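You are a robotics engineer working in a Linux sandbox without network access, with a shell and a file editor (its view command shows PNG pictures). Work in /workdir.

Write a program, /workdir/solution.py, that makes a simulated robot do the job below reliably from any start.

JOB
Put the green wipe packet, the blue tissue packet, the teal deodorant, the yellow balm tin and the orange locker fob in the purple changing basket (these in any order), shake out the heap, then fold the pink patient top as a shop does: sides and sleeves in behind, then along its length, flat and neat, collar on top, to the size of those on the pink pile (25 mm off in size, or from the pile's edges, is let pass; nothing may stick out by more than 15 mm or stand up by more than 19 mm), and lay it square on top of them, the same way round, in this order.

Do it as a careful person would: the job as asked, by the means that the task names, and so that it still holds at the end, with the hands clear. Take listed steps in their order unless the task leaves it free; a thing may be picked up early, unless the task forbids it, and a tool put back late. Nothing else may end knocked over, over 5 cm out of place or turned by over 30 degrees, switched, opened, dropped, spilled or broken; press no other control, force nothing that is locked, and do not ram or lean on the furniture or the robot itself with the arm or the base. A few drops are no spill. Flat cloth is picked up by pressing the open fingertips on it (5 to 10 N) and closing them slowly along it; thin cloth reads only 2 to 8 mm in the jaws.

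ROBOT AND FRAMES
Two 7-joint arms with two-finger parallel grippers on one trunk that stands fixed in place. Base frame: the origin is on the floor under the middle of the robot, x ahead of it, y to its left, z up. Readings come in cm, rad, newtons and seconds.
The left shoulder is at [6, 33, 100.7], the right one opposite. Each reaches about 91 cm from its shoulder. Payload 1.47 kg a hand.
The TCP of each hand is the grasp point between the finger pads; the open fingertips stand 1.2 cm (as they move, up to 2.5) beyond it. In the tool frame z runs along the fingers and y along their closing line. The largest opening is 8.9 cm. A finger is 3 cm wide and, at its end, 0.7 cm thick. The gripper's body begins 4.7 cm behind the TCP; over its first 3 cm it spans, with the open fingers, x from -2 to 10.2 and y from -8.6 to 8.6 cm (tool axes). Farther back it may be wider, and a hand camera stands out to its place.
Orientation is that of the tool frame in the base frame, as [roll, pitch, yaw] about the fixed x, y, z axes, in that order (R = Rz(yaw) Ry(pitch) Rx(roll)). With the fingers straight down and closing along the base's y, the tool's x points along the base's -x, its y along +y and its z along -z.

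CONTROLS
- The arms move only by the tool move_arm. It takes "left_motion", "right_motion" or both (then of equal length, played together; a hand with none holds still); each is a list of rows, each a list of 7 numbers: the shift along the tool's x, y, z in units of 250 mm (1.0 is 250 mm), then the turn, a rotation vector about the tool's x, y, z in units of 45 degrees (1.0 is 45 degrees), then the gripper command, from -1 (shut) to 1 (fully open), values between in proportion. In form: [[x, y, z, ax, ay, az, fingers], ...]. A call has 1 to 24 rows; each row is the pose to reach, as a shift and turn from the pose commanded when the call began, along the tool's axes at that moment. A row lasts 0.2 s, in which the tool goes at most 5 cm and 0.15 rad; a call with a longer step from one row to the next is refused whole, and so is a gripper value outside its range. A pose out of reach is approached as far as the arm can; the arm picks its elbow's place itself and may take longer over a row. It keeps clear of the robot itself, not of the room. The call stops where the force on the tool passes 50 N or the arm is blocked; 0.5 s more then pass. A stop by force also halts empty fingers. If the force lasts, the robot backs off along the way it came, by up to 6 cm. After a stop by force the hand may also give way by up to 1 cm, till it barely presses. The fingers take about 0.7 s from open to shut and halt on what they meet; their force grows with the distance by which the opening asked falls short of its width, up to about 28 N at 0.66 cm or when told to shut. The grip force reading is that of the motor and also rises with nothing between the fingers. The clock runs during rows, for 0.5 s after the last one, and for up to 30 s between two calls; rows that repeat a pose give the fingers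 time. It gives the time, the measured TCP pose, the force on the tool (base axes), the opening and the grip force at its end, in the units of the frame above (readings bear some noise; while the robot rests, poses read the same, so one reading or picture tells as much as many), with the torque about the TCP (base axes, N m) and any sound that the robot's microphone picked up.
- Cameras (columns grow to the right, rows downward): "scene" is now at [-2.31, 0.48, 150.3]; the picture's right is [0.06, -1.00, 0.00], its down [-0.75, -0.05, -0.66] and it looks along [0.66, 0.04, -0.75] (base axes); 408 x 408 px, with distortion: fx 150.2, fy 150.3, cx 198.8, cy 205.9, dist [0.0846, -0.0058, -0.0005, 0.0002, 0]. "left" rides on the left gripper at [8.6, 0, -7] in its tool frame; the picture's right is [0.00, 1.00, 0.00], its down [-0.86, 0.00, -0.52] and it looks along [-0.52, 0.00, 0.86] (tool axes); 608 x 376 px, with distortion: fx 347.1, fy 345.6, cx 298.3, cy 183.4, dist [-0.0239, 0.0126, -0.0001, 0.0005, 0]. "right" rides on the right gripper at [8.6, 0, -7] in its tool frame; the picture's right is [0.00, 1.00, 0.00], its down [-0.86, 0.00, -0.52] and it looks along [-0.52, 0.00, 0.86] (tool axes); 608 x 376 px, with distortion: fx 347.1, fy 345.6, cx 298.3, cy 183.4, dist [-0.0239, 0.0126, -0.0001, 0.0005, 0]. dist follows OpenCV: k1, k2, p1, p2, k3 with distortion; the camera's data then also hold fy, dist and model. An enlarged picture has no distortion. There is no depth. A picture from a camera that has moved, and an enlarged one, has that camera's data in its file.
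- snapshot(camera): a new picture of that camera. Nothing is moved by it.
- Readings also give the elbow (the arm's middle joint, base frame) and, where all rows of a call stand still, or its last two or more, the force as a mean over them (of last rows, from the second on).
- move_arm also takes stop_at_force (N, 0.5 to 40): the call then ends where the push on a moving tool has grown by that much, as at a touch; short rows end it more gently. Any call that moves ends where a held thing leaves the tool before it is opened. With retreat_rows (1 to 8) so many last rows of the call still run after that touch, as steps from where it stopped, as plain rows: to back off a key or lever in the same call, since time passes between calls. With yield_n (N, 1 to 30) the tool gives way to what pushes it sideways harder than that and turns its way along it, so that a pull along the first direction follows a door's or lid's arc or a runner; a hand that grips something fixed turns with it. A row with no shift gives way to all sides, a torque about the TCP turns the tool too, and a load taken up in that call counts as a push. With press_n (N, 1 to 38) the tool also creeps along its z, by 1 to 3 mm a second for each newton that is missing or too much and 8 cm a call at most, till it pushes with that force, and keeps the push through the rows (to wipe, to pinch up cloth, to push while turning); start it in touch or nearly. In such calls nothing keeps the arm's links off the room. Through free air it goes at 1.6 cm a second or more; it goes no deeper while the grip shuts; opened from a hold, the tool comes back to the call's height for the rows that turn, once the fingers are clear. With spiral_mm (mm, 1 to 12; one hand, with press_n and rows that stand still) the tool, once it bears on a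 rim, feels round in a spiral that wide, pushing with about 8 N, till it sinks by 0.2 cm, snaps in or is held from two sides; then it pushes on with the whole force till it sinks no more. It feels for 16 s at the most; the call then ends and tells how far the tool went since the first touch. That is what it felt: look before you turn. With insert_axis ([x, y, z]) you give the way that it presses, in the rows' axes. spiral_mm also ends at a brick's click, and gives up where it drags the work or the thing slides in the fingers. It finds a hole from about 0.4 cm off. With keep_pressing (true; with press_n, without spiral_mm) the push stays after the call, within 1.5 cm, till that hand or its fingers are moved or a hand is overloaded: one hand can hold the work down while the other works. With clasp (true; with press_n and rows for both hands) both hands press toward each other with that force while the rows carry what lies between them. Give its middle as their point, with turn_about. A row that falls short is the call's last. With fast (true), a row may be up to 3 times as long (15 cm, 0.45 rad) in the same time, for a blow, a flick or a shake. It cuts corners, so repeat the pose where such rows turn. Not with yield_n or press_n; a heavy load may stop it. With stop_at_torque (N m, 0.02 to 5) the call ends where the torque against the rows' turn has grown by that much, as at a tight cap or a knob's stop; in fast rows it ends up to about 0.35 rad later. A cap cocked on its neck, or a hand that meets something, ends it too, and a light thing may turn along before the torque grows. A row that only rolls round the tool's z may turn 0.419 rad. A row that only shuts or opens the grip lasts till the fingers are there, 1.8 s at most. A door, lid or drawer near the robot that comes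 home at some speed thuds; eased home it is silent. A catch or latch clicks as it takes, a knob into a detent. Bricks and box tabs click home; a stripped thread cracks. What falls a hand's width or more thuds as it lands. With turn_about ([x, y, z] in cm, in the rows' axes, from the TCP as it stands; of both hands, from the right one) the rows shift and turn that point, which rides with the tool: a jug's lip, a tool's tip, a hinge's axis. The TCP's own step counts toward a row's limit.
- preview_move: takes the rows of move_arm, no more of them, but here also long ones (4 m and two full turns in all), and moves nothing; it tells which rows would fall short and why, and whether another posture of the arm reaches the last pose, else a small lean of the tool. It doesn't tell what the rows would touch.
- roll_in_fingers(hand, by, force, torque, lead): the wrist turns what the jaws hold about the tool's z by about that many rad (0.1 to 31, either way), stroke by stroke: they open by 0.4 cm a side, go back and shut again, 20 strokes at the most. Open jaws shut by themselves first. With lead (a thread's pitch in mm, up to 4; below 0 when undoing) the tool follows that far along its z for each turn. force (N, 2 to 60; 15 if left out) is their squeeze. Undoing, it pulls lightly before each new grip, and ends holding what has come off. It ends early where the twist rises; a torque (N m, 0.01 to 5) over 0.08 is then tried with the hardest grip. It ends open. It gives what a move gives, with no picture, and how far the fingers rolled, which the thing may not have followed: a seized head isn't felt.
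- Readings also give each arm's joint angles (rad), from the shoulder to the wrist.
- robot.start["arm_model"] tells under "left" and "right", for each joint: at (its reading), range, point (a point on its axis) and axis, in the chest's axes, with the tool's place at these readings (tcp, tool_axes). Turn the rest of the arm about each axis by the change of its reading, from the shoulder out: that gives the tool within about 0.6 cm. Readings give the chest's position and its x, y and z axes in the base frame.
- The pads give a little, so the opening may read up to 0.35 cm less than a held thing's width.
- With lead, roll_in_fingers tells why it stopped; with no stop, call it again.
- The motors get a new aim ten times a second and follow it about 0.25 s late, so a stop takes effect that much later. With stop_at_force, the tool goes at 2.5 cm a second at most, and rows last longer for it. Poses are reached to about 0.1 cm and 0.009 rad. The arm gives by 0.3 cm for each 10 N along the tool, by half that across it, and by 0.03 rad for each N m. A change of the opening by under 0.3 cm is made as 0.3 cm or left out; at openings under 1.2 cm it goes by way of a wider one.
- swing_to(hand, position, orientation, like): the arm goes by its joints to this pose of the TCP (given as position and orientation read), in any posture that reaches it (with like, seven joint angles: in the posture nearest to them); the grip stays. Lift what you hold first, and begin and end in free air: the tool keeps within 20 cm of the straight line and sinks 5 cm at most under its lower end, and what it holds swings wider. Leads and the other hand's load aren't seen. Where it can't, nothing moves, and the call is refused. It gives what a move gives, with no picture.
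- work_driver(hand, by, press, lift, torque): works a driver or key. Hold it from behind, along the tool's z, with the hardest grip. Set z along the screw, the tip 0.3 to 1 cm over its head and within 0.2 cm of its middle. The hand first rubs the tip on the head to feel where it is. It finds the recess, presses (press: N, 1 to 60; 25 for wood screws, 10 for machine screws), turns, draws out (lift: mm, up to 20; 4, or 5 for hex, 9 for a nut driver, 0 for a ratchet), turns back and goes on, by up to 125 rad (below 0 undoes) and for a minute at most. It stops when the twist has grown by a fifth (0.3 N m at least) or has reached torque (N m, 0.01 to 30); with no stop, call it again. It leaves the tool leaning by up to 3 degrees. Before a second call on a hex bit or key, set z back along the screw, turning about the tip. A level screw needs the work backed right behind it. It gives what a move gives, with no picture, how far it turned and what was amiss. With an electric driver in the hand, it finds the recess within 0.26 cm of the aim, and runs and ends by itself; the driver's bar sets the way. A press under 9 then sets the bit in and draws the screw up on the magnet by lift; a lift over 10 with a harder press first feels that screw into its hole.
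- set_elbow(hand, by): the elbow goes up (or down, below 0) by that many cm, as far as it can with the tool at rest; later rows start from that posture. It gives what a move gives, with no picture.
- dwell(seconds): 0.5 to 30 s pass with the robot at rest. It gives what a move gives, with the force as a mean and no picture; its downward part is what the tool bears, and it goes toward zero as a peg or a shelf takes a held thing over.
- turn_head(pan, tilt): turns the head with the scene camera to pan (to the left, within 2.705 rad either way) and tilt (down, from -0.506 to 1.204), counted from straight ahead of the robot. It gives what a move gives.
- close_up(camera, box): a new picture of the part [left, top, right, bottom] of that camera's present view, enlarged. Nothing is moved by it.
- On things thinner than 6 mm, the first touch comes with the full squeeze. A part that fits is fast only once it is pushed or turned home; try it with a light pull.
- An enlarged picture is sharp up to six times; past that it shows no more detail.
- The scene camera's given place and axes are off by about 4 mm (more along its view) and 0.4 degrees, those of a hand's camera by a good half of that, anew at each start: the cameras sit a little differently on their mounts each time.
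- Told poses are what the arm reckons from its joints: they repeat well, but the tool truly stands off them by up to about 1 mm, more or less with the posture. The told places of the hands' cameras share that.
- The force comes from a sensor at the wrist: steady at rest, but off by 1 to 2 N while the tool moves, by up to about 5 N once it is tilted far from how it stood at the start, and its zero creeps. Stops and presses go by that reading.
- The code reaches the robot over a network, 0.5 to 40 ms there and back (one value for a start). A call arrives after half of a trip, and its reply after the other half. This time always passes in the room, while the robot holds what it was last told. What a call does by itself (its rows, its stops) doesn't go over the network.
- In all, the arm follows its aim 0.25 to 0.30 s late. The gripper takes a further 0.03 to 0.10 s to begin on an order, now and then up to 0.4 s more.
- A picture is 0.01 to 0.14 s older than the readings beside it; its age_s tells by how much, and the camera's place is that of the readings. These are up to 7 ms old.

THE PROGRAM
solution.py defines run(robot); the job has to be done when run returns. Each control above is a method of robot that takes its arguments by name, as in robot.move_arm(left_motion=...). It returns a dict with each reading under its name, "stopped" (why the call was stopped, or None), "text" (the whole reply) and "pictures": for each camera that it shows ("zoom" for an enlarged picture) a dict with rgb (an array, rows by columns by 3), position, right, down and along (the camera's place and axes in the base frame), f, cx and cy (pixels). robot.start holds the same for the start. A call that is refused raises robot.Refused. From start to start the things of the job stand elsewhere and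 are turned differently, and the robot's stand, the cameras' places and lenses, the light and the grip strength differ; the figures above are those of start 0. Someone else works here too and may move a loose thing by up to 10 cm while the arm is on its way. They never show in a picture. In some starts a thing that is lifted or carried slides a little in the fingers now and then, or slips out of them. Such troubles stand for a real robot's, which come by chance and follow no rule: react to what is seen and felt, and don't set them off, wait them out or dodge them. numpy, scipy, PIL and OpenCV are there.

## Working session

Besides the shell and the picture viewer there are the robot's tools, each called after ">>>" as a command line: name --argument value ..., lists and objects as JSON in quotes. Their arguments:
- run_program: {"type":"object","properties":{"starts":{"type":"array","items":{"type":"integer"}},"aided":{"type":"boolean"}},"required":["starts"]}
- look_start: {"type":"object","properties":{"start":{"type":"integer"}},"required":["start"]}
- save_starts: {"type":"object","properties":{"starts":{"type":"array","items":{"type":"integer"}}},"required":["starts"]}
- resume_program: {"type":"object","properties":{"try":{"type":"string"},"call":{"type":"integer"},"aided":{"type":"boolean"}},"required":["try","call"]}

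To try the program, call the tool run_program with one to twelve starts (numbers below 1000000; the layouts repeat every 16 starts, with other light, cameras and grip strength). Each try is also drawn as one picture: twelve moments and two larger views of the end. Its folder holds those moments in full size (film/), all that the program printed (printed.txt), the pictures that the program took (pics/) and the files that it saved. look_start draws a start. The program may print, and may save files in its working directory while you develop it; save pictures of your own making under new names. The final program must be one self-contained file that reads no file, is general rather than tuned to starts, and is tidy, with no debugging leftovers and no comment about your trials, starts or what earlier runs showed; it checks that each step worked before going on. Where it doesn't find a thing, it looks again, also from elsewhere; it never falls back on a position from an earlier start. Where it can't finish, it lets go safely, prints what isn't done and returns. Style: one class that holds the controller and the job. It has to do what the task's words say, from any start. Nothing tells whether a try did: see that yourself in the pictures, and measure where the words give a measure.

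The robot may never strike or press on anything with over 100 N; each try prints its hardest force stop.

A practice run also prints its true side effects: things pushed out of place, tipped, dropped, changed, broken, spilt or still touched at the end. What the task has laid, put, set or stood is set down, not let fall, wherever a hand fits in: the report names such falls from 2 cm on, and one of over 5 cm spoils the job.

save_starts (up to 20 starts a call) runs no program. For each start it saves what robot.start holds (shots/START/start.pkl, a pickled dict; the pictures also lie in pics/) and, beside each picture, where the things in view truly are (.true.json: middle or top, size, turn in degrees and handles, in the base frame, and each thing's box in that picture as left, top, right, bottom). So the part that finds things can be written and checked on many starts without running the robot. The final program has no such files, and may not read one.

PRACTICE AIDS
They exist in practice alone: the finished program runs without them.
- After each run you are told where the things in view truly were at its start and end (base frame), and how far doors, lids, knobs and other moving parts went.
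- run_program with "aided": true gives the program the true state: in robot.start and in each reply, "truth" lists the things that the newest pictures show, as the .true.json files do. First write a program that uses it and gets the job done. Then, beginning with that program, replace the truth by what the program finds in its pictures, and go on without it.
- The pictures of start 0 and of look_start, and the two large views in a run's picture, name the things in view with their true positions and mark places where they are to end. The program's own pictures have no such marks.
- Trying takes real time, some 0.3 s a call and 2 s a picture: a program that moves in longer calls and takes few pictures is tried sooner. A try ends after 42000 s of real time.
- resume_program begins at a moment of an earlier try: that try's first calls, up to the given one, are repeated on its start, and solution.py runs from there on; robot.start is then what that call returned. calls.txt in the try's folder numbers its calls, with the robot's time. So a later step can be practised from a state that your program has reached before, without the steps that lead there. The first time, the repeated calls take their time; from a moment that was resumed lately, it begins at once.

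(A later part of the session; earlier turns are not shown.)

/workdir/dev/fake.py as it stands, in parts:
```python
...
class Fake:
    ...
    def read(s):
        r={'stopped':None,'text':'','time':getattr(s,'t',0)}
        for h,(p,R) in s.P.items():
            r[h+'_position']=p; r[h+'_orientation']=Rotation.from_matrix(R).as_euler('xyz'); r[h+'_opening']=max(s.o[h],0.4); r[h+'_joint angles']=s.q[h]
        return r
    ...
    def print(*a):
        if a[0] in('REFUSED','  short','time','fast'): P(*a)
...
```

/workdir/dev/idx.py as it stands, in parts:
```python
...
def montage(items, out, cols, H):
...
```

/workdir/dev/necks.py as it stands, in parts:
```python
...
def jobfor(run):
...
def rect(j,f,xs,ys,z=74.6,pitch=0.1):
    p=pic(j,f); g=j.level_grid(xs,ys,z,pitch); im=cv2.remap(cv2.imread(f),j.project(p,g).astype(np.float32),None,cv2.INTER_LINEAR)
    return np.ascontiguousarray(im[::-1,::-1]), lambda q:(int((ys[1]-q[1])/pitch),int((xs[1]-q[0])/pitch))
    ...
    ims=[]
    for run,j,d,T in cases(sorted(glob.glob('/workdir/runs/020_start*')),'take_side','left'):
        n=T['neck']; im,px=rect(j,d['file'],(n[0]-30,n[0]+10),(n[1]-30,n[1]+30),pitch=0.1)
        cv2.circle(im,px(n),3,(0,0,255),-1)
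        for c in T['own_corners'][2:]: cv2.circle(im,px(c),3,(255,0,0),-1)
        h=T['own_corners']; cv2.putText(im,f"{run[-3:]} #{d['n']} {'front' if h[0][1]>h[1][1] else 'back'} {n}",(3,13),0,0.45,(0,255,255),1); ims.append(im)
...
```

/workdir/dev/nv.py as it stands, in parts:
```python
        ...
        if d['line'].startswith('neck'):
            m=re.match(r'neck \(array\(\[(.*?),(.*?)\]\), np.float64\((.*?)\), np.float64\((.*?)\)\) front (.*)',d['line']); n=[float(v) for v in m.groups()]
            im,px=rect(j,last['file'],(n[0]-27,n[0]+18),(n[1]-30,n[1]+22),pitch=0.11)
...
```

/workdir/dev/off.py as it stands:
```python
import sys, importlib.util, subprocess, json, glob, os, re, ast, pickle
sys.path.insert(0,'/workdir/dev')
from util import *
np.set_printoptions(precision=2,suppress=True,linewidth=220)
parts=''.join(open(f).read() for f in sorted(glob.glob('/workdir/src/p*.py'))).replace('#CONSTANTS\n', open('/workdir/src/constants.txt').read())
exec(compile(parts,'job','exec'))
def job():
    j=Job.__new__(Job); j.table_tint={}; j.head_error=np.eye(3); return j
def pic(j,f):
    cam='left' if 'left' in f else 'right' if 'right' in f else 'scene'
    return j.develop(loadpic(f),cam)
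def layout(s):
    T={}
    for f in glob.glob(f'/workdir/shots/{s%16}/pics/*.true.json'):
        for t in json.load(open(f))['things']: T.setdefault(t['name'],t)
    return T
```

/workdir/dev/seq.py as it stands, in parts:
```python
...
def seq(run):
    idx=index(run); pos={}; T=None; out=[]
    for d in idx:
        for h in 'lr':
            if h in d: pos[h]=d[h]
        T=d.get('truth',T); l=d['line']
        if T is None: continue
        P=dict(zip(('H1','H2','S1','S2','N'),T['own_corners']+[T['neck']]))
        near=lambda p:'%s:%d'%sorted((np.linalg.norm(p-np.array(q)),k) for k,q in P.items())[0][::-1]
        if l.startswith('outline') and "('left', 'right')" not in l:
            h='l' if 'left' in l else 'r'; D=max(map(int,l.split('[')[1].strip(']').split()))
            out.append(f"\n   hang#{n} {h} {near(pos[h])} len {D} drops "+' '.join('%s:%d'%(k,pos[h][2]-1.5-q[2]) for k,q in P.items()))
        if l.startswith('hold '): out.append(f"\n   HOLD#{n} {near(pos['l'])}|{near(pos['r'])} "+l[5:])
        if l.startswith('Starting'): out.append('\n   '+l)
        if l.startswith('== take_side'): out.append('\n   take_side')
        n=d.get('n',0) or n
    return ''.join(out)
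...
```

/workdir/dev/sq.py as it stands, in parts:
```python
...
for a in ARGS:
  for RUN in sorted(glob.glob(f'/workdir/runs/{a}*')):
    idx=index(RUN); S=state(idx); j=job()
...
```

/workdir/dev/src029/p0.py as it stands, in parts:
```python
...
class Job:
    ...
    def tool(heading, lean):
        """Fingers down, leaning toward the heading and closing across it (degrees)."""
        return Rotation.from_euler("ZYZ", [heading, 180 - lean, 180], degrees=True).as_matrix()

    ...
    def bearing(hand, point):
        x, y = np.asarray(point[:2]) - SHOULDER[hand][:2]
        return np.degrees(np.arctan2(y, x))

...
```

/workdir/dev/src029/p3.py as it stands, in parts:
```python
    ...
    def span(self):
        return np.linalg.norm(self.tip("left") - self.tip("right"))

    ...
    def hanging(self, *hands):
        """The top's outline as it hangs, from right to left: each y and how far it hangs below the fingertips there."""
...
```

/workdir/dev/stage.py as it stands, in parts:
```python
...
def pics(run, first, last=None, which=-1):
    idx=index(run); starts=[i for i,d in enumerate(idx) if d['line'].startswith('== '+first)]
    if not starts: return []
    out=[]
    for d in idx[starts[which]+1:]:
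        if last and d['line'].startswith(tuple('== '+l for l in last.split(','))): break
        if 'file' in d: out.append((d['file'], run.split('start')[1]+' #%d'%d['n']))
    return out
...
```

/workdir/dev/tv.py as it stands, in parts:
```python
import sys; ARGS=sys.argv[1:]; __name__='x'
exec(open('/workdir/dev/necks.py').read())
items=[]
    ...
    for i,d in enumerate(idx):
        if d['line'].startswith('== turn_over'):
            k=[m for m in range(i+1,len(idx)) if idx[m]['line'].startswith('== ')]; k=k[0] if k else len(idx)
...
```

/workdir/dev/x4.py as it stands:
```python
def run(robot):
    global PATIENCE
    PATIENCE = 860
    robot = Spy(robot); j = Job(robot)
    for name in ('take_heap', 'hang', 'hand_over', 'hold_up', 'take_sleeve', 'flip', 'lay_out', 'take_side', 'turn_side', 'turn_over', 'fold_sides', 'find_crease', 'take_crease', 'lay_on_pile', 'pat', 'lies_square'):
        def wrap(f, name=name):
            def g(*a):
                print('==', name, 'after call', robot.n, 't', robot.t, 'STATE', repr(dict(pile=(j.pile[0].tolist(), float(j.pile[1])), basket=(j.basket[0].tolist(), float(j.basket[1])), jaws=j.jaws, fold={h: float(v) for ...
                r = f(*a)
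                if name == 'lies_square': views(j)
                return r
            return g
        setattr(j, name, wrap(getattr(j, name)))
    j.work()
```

View /tmp/m.png

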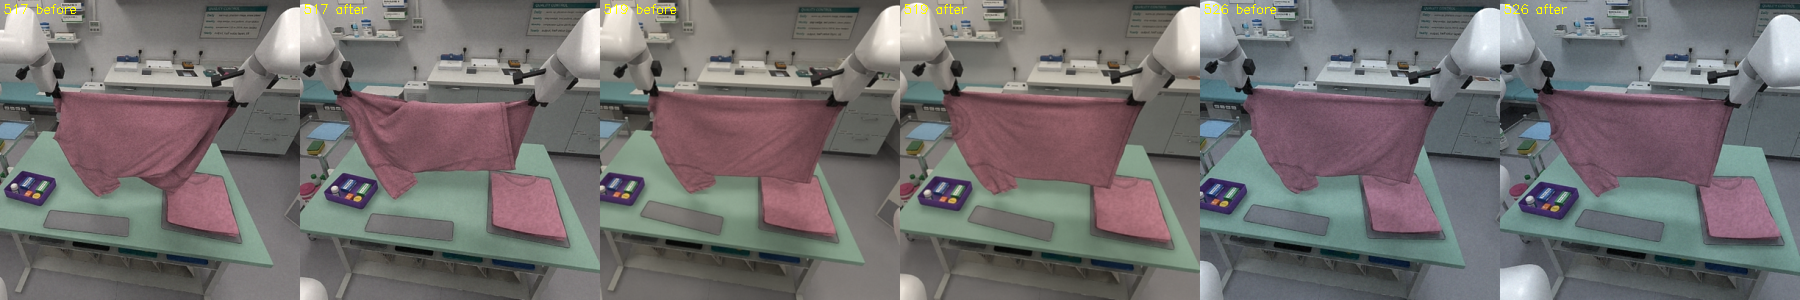

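```bash
cd /workdir/dev; cat > sk.py <<'E'
import sys; ARGS=sys.argv[1:]; __name__='x'
exec(open('/workdir/dev/necks.py').read())
items=[]
for run in sorted(sum([glob.glob(f'/workdir/runs/{a}*') for a in ARGS],[])):
    try: j,idx=jobfor(run)
    except Exception as e: continue
    L=R=T=F=None; stage=''; pin=[]
    for i,d in enumerate(idx):
        L=d.get('l',L); R=d.get('r',R); T=d.get('truth',T)
        if d['line'].startswith('== '): 
            stage=d['line'].split()[1]
            if stage in('take_side','turn_over'): pin=[]
        if d['line'].startswith('pinch'): pin+=re.findall(r"'(l|r)\w+': \(\[.*?\], ([\d.]+)\)",d['line'])
        if 'file' in d: F=d
        if d['line'].startswith('outline') and stage in('turn_side','turn_over') and T:
            tips={h:np.array(p)+2.5*j.tool(j.bearing(h,p),45)[:,2] for h,p in(('left',L),('right',R))}
            j.tip=lambda h:tips[h]; j.zoom=lambda p:pic(j,F['file']); P=print; print=lambda *a:None
            ys,dp=j.hanging('left','right'); print=P
            H=sorted(T['own_corners'][:2],key=lambda q:-q[2])
            print(run[-3:],stage,pin,'span',round(j.span(),1),'edge',[round(ys[dp>k].min()-tips['right'][1],1) for k in(5,15,22,26)],'truth',[(round(q[1]-tips['right'][1],1),round(tips['right'][2]-q[2],1)) for q in H])
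            items.append((F['file'],run[-3:]+' '+stage))
montage(items,'/tmp/m.png',6,300)
E
python3 sk.py 027 029 | sed 's/np.float64//g' | cut -c1-260
```

```text
400 turn_side [('r', '0.49'), ('l', '0.49')] span 61.1 edge [(-4.0), (-3.5), (-3.5), (-3.5)] truth [((-1.5), (9.7)), ((-2.8), (33.2))]
401 turn_side [('r', '0.72'), ('l', '0.52')] span 60.3 edge [(-3.5), (-1.0), (-1.0), (-0.5)] truth [((0.3), (10.2)), ((-1.4), (32.6))]
402 turn_side [('r', '0.77'), ('l', '0.32')] span 56.9 edge [(-7.0), (-7.0), (-7.0), (-7.0)] truth [((-1.7), (9.7)), ((-4.5), (34.5))]
408 turn_side [('r', '0.41'), ('l', '0.78')] span 47.2 edge [(-3.5), (-3.5), (-3.5), (-3.5)] truth [((-1.8), (5.6)), ((-3.3), (34.8))]
409 turn_side [('r', '0.66'), ('l', '0.84')] span 45.9 edge [(-2.5), (-2.5), (-2.5), (-2.5)] truth [((-0.7), (5.7)), ((-2.5), (36.1))]
410 turn_side [('r', '0.62'), ('l', '0.47')] span 58.5 edge [(-4.5), (-3.0), (-1.5), (-1.5)] truth [((-2.8), (9.8)), ((-4.0), (33.7))]
411 turn_side [('r', '0.67'), ('l', '0.64')] span 55.8 edge [(-1.5), (1.5), (2.5), (3.5)] truth [((-1.0), (9.6)), ((4.8), (33.6))]
415 turn_side [('r', '0.41'), ('l', '0.44')] span 60.3 edge [(-4.0), (-3.5), (-3.5), (-3.0)] truth [((-1.2), (9.2)), ((-2.3), (34.2))]
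415 turn_over [('l', '0.37'), ('r', '0.37')] span 60.7 edge [(-3.0), (-2.0), (-1.5), (-1.0)] truth [((-1.9), (7.1)), ((0.7), (37.0))]
512 turn_side [('r', '0.39'), ('l', '0.48')] span 61.0 edge [(-2.5), (-2.5), (-2.5), (-1.5)] truth [((1.5), (8.1)), ((-2.0), (34.3))]
513 turn_side [('r', '0.43'), ('l', '0.36')] span 57.5 edge [(-5.0), (-5.0), (-4.5), (-4.0)] truth [((0.9), (7.5)), ((-2.7), (34.4))]
515 turn_side [('r', '0.65'), ('l', '0.36')] span 60.5 edge [(-4.5), (-3.5), (-2.5), (-1.5)] truth [((-2.0), (9.5)), ((-1.4), (34.6))]
516 turn_side [('r', '0.56'), ('l', '0.33')] span 62.1 edge [(-3.5), (-2.0), (-1.5), (-1.5)] truth [((0.6), (6.9)), ((-1.2), (36.0))]
517 turn_side [('r', '0.52'), ('l', '0.4')] span 59.9 edge [(-0.5), (2.5), (4.0), (5.0)] truth [((0.8), (10.8)), ((7.0), (33.9))]
517 turn_over [('l', '0.44'), ('r', '0.12'), ('r', '0.32')] span 63.4 edge [(-1.0), (-0.0), (0.5), (0.5)] truth [((4.8), (5.1)), ((2.6), (19.4))]
519 turn_side [('r', '0.44'), ('l', '0.48')] span 60.9 edge [(-3.5), (-3.0), (-3.0), (-2.5)] truth [((-2.8), (9.3)), ((-2.3), (34.7))]
519 turn_over [('l', '0.37'), ('r', '0.52')] span 60.0 edge [(-3.0), (-2.0), (-1.5), (-1.0)] truth [((-2.7), (7.1)), ((-0.6), (37.4))]
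520 turn_side [('r', '0.68'), ('l', '0.46')] span 60.4 edge [(-3.0), (-2.0), (-2.0), (-2.0)] truth [((-1.6), (8.0)), ((-1.7), (34.4))]
522 turn_side [('r', '0.4'), ('l', '0.48')] span 61.9 edge [(-3.0), (-3.0), (-2.5), (-2.5)] truth [((-1.9), (8.9)), ((-2.4), (33.9))]
523 turn_side [('r', '0.63'), ('l', '0.51')] span 62.5 edge [(-3.0), (-2.0), (-2.0), (-2.0)] truth [((0.6), (9.2)), ((-2.1), (34.2))]
524 turn_side [('r', '0.43'), ('l', '0.61')] span 59.3 edge [(-2.0), (-2.0), (-1.0), (-0.5)] truth [((-3.4), (5.7)), ((-0.1), (37.0))]
525 turn_side [('r', '0.72'), ('l', '0.35')] span 56.7 edge [(-5.5), (-5.5), (-5.0), (-3.5)] truth [((1.2), (7.4)), ((0.5), (34.0))]
526 turn_side [('r', '0.48'), ('l', '0.44')] span 62.4 edge [(-2.0), (-1.5), (-1.0), (-0.5)] truth [((-0.7), (10.1)), ((-0.7), (34.4))]
526 turn_over [('l', '0.48'), ('r', '0.48')] span 62.6 edge [(-0.5), (0.5), (1.0), (1.5)] truth [((-0.9), (6.5)), ((1.6), (35.9))]
```

View /tmp/m.png

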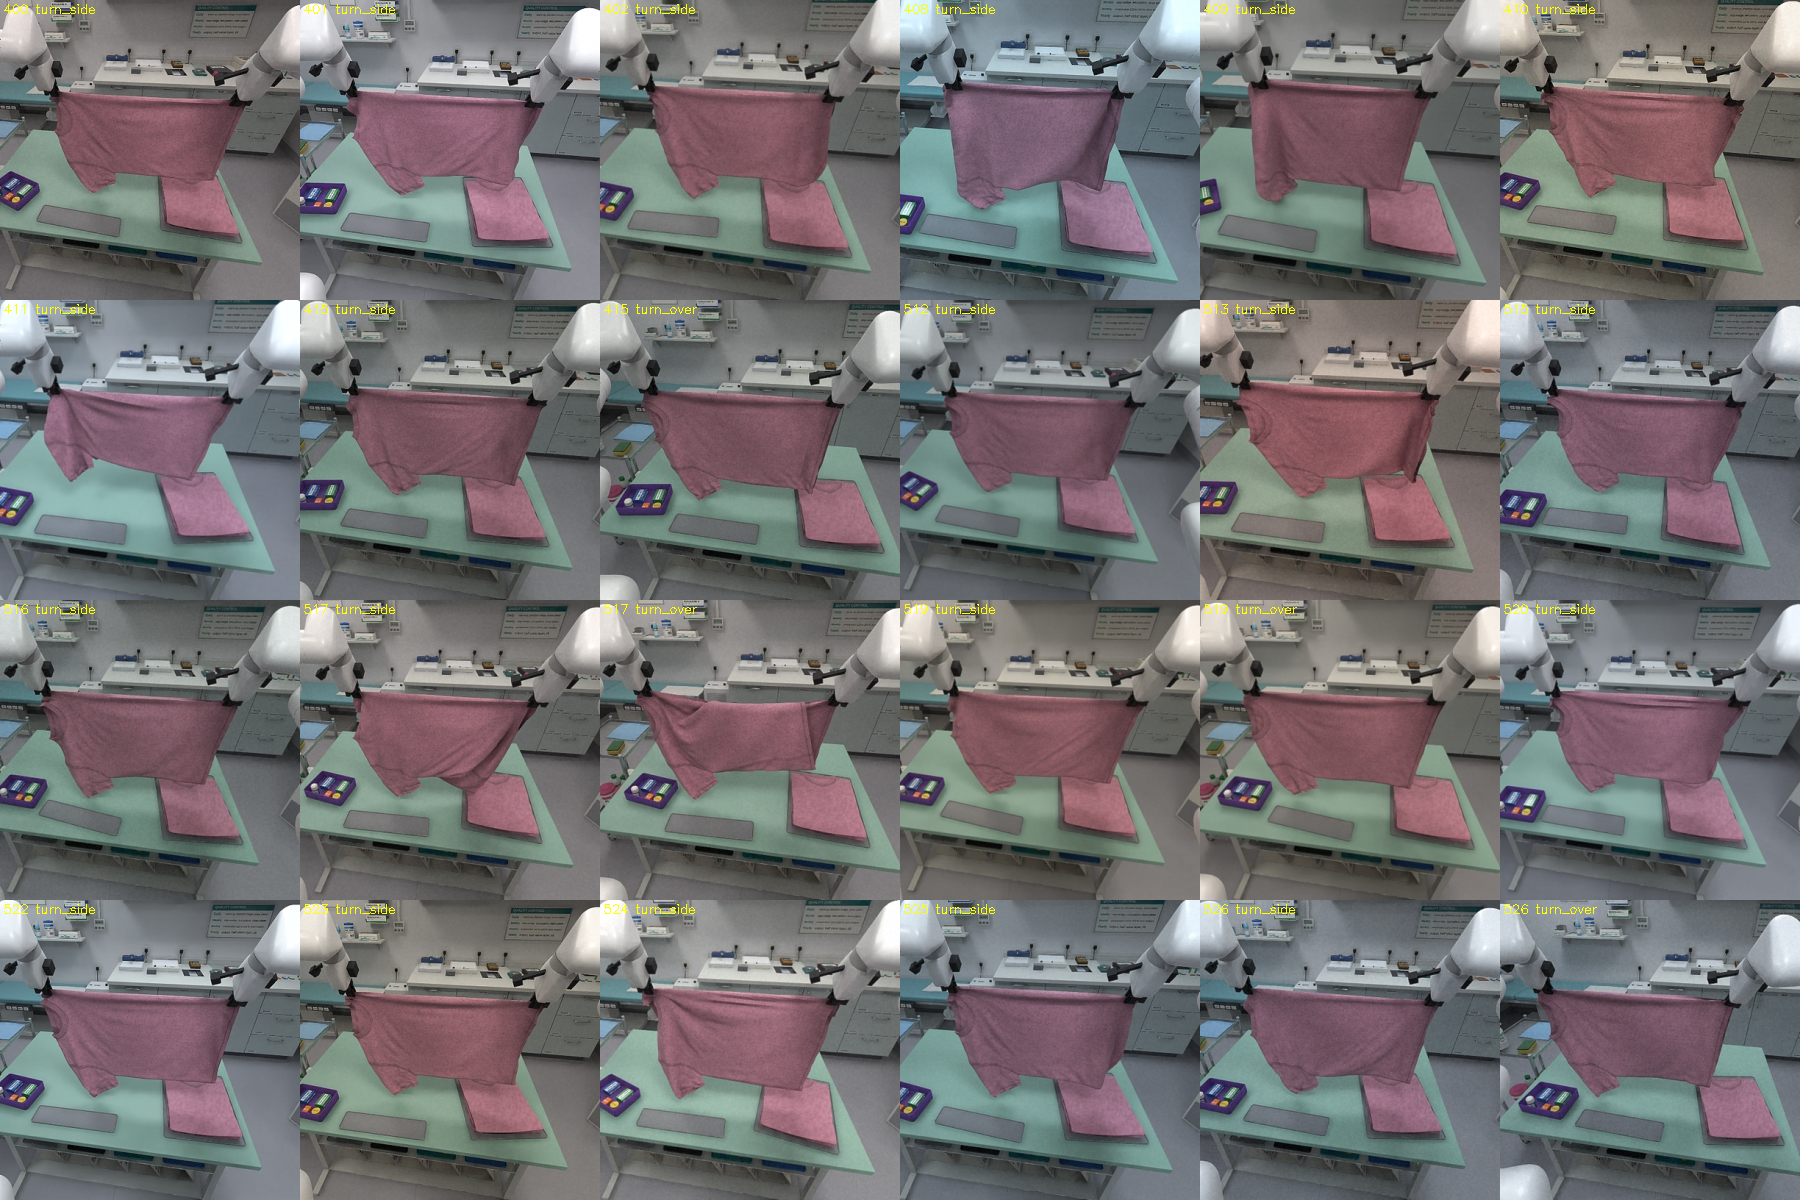

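```bash
cd /workdir/dev; cat > hp.py <<'E'
import sys; ARGS=sys.argv[1:]; __name__='x'
exec(open('/workdir/dev/necks.py').read())
ims=[]
for run in sorted(sum([glob.glob(f'/workdir/runs/{a}*') for a in ARGS],[])):
    try: j,idx=jobfor(run)
    except Exception as e: continue
    L=R=T=F=None
    for i,d in enumerate(idx):
        L=d.get('l',L); R=d.get('r',R); T=d.get('truth',T)
        if d['line'].startswith('== take_side'):
            rest=idx[i+1:]; pics=[e for e in rest if 'file' in e][:3]; pins=[e['line'] for e in rest if e['line'].startswith('pinch')][:1]
            if len(pics)<3 or 'right' not in pics[0]['file']: continue
            pt=ast.literal_eval(pins[0][6:])['right'][0]
            H0=sorted(T['own_corners'][:2],key=lambda q:q[1]); T1=pics[0].get('truth',T); H1=sorted(T1['own_corners'][:2],key=lambda q:q[1]); H2=sorted(pics[2]['truth']['own_corners'][:2],key=lambda q:-q[2]) if 'truth' in pics[2] else None
            print(run[-3:],'R',R,'L',L,'span',round(L[1]-R[1],1),'H0',H0,'H1',H1,'pinch',pt[:2],'hang',H2 and [round(124-q[2],1) for q in H2])
            im,px=rect(j,pics[0]['file'],(42,76),(R[1]-10,R[1]+40),pitch=0.14)
            for q in H1: cv2.circle(im,px(q),3,(255,0,0),-1)
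            cv2.circle(im,px(pt),3,(0,255,255),-1); cv2.putText(im,run[-3:]+(f' {124-H2[1][2]:.1f}' if H2 else ''),(3,13),0,0.45,(0,255,255),1); ims.append(im[:242,:356])
while len(ims)%5: ims.append(ims[0]*0)
cv2.imwrite('/tmp/m.png',np.vstack([np.hstack(ims[i:i+5]) for i in range(0,len(ims),5)]))
E
python3 hp.py 027 029 | sed 's/np.float64//g' | cut -c1-260
```

```text
400 R [ 52.9 -15.8  81.7] L [52.7 22.9 81.2] span 38.7 H0 [[50.6, -17.6, 80.1], [50.3, 23.9, 78.9]] H1 [[49.2, -17.9, 74.2], [50.5, 20.0, 77.0]] pinch [51.6, -6.0] hang [9.8, 33.3]
401 R [52.9 -3.2 81.4] L [52.7 37.5 81.4] span 40.7 H0 [[50.8, -5.2, 77.8], [49.2, 39.4, 78.0]] H1 [[51.3, -5.1, 74.2], [49.2, 36.1, 77.2]] pinch [51.0, 6.9] hang [10.3, 32.7]
402 R [52.8 -9.4 81.2] L [52.7 29.9 81.4] span 39.3 H0 [[51.3, -11.4, 77.9], [50.9, 30.7, 79.1]] H1 [[51.8, -9.5, 74.2], [51.0, 26.8, 77.1]] pinch [52.6, 0.6] hang [9.8, 34.6]
408 R [ 52.9 -15.3  81.5] L [52.8 26.3 81.6] span 41.6 H0 [[48.7, -13.2, 78.3], [49.8, 27.3, 79.0]] H1 [[48.0, -13.0, 74.2], [49.8, 23.4, 76.9]] pinch [52.6, -5.6] hang [5.8, 35.0]
409 R [ 52.8 -14.8  81.5] L [52.6 26.6 81.2] span 41.4 H0 [[51.1, -17.4, 78.5], [50.7, 27.0, 78.2]] H1 [[49.4, -12.8, 74.2], [50.9, 23.1, 76.3]] pinch [52.0, -4.9] hang [5.7, 36.1]
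410 R [52.9 -5.9 81.3] L [52.7 35.6 81.5] span 41.5 H0 [[51.7, -9.1, 79.4], [49.9, 35.6, 79.5]] H1 [[47.8, -6.0, 74.1], [49.9, 31.7, 77.5]] pinch [52.2, 4.1] hang [-16.4, 10.9]
410 R [52.9 -5.9 81.6] L [52.7 33.6 81.5] span 39.5 H0 [[50.5, -9.1, 77.8], [50.2, 34.1, 78.6]] H1 [[47.5, -6.5, 74.0], [50.3, 30.2, 76.6]] pinch [51.0, 4.1] hang [10.1, 34.0]
411 R [52.8 -8.2 81.4] L [52.7 32.2 81.4] span 40.4 H0 [[49.3, -8.6, 78.5], [49.3, 33.9, 79.3]] H1 [[48.2, -8.9, 74.2], [49.4, 30.1, 77.3]] pinch [51.0, 1.7] hang [9.9, 33.9]
415 R [52.9 -7.8 81.5] L [52.8 31.6 81.4] span 39.4 H0 [[50.3, -9.5, 77.1], [50.7, 32.7, 77.2]] H1 [[49.7, -9.6, 74.2], [50.7, 28.9, 75.3]] pinch [51.0, 2.2] hang [9.2, 34.2]
512 R [ 52.8 -15.8  81.5] L [52.8 25.  81.6] span 40.8 H0 [[49.6, -15.0, 77.8], [49.8, 25.7, 78.7]] H1 [[48.8, -14.7, 74.2], [49.8, 21.9, 76.6]] pinch [51.0, -6.1] hang [8.3, 34.5]
513 R [52.9 -3.3 81.3] L [52.7 36.3 81.7] span 39.6 H0 [[50.9, -1.2, 74.2], [51.2, 36.5, 78.7]] H1 [[50.2, 0.8, 74.2], [51.2, 32.6, 76.6]] pinch [51.0, 6.7] hang [7.6, 34.5]
515 R [52.8 -8.1 81.2] L [52.8 30.8 81.4] span 38.9 H0 [[50.6, -10.3, 77.9], [51.2, 31.0, 78.6]] H1 [[47.8, -9.4, 74.1], [51.3, 27.1, 76.6]] pinch [51.0, 1.9] hang [9.6, 34.7]
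516 R [52.8 -9.6 81.5] L [52.7 28.9 81.6] span 38.5 H0 [[51.1, -9.2, 78.3], [51.8, 29.2, 78.5]] H1 [[50.3, -7.1, 74.2], [51.9, 25.4, 76.5]] pinch [51.0, 0.2] hang [7.0, 36.1]
517 R [ 52.9 -13.   81.7] L [52.7 24.7 81.5] span 37.7 H0 [[50.5, -15.4, 78.5], [50.5, 26.0, 76.8]] H1 [[47.2, -14.3, 74.1], [50.5, 22.5, 74.9]] pinch [51.0, -3.2] hang [11.1, 34.2]
519 R [ 52.9 -14.7  81.5] L [52.8 24.6 81.4] span 39.3 H0 [[50.1, -17.2, 77.9], [51.1, 25.4, 78.0]] H1 [[48.0, -17.1, 75.1], [51.2, 21.7, 76.0]] pinch [51.0, -5.0] hang [9.4, 34.8]
520 R [ 52.7 -14.8  81.7] L [52.8 26.7 81.5] span 41.5 H0 [[49.7, -15.4, 79.5], [51.9, 27.0, 78.4]] H1 [[47.4, -12.8, 74.1], [52.0, 23.1, 76.5]] pinch [51.0, -5.2] hang [8.0, 34.4]
522 R [52.9 -6.  81.3] L [52.7 34.9 81.5] span 40.9 H0 [[50.0, -7.6, 78.2], [49.8, 34.4, 80.3]] H1 [[48.1, -6.8, 74.2], [49.8, 30.6, 78.3]] pinch [51.6, 3.8] hang [9.1, 34.1]
523 R [52.8 -8.  81.4] L [52.8 32.7 81.5] span 40.7 H0 [[51.3, -8.6, 77.6], [50.0, 34.9, 78.5]] H1 [[51.0, -8.0, 74.2], [50.3, 31.2, 76.5]] pinch [51.0, 1.7] hang [9.3, 34.3]
524 R [ 52.8 -13.6  81.3] L [52.9 26.9 81.4] span 40.5 H0 [[49.0, -11.4, 79.1], [48.6, 28.3, 78.7]] H1 [[47.3, -10.9, 74.1], [48.8, 24.9, 76.9]] pinch [52.1, -3.9] hang [5.8, 37.1]
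525 R [ 52.8 -14.   81.4] L [52.9 26.9 81.5] span 40.9 H0 [[51.3, -15.1, 78.2], [51.0, 28.9, 79.3]] H1 [[52.6, -13.5, 74.4], [51.7, 24.9, 77.5]] pinch [52.0, -4.1] hang [7.7, 34.3]
526 R [52.8 -2.8 81.5] L [52.7 35.8 81.5] span 38.6 H0 [[49.9, -5.8, 79.2], [51.2, 36.8, 78.8]] H1 [[49.9, -5.3, 74.2], [51.3, 32.9, 76.9]] pinch [51.4, 7.1] hang [10.2, 34.5]
```

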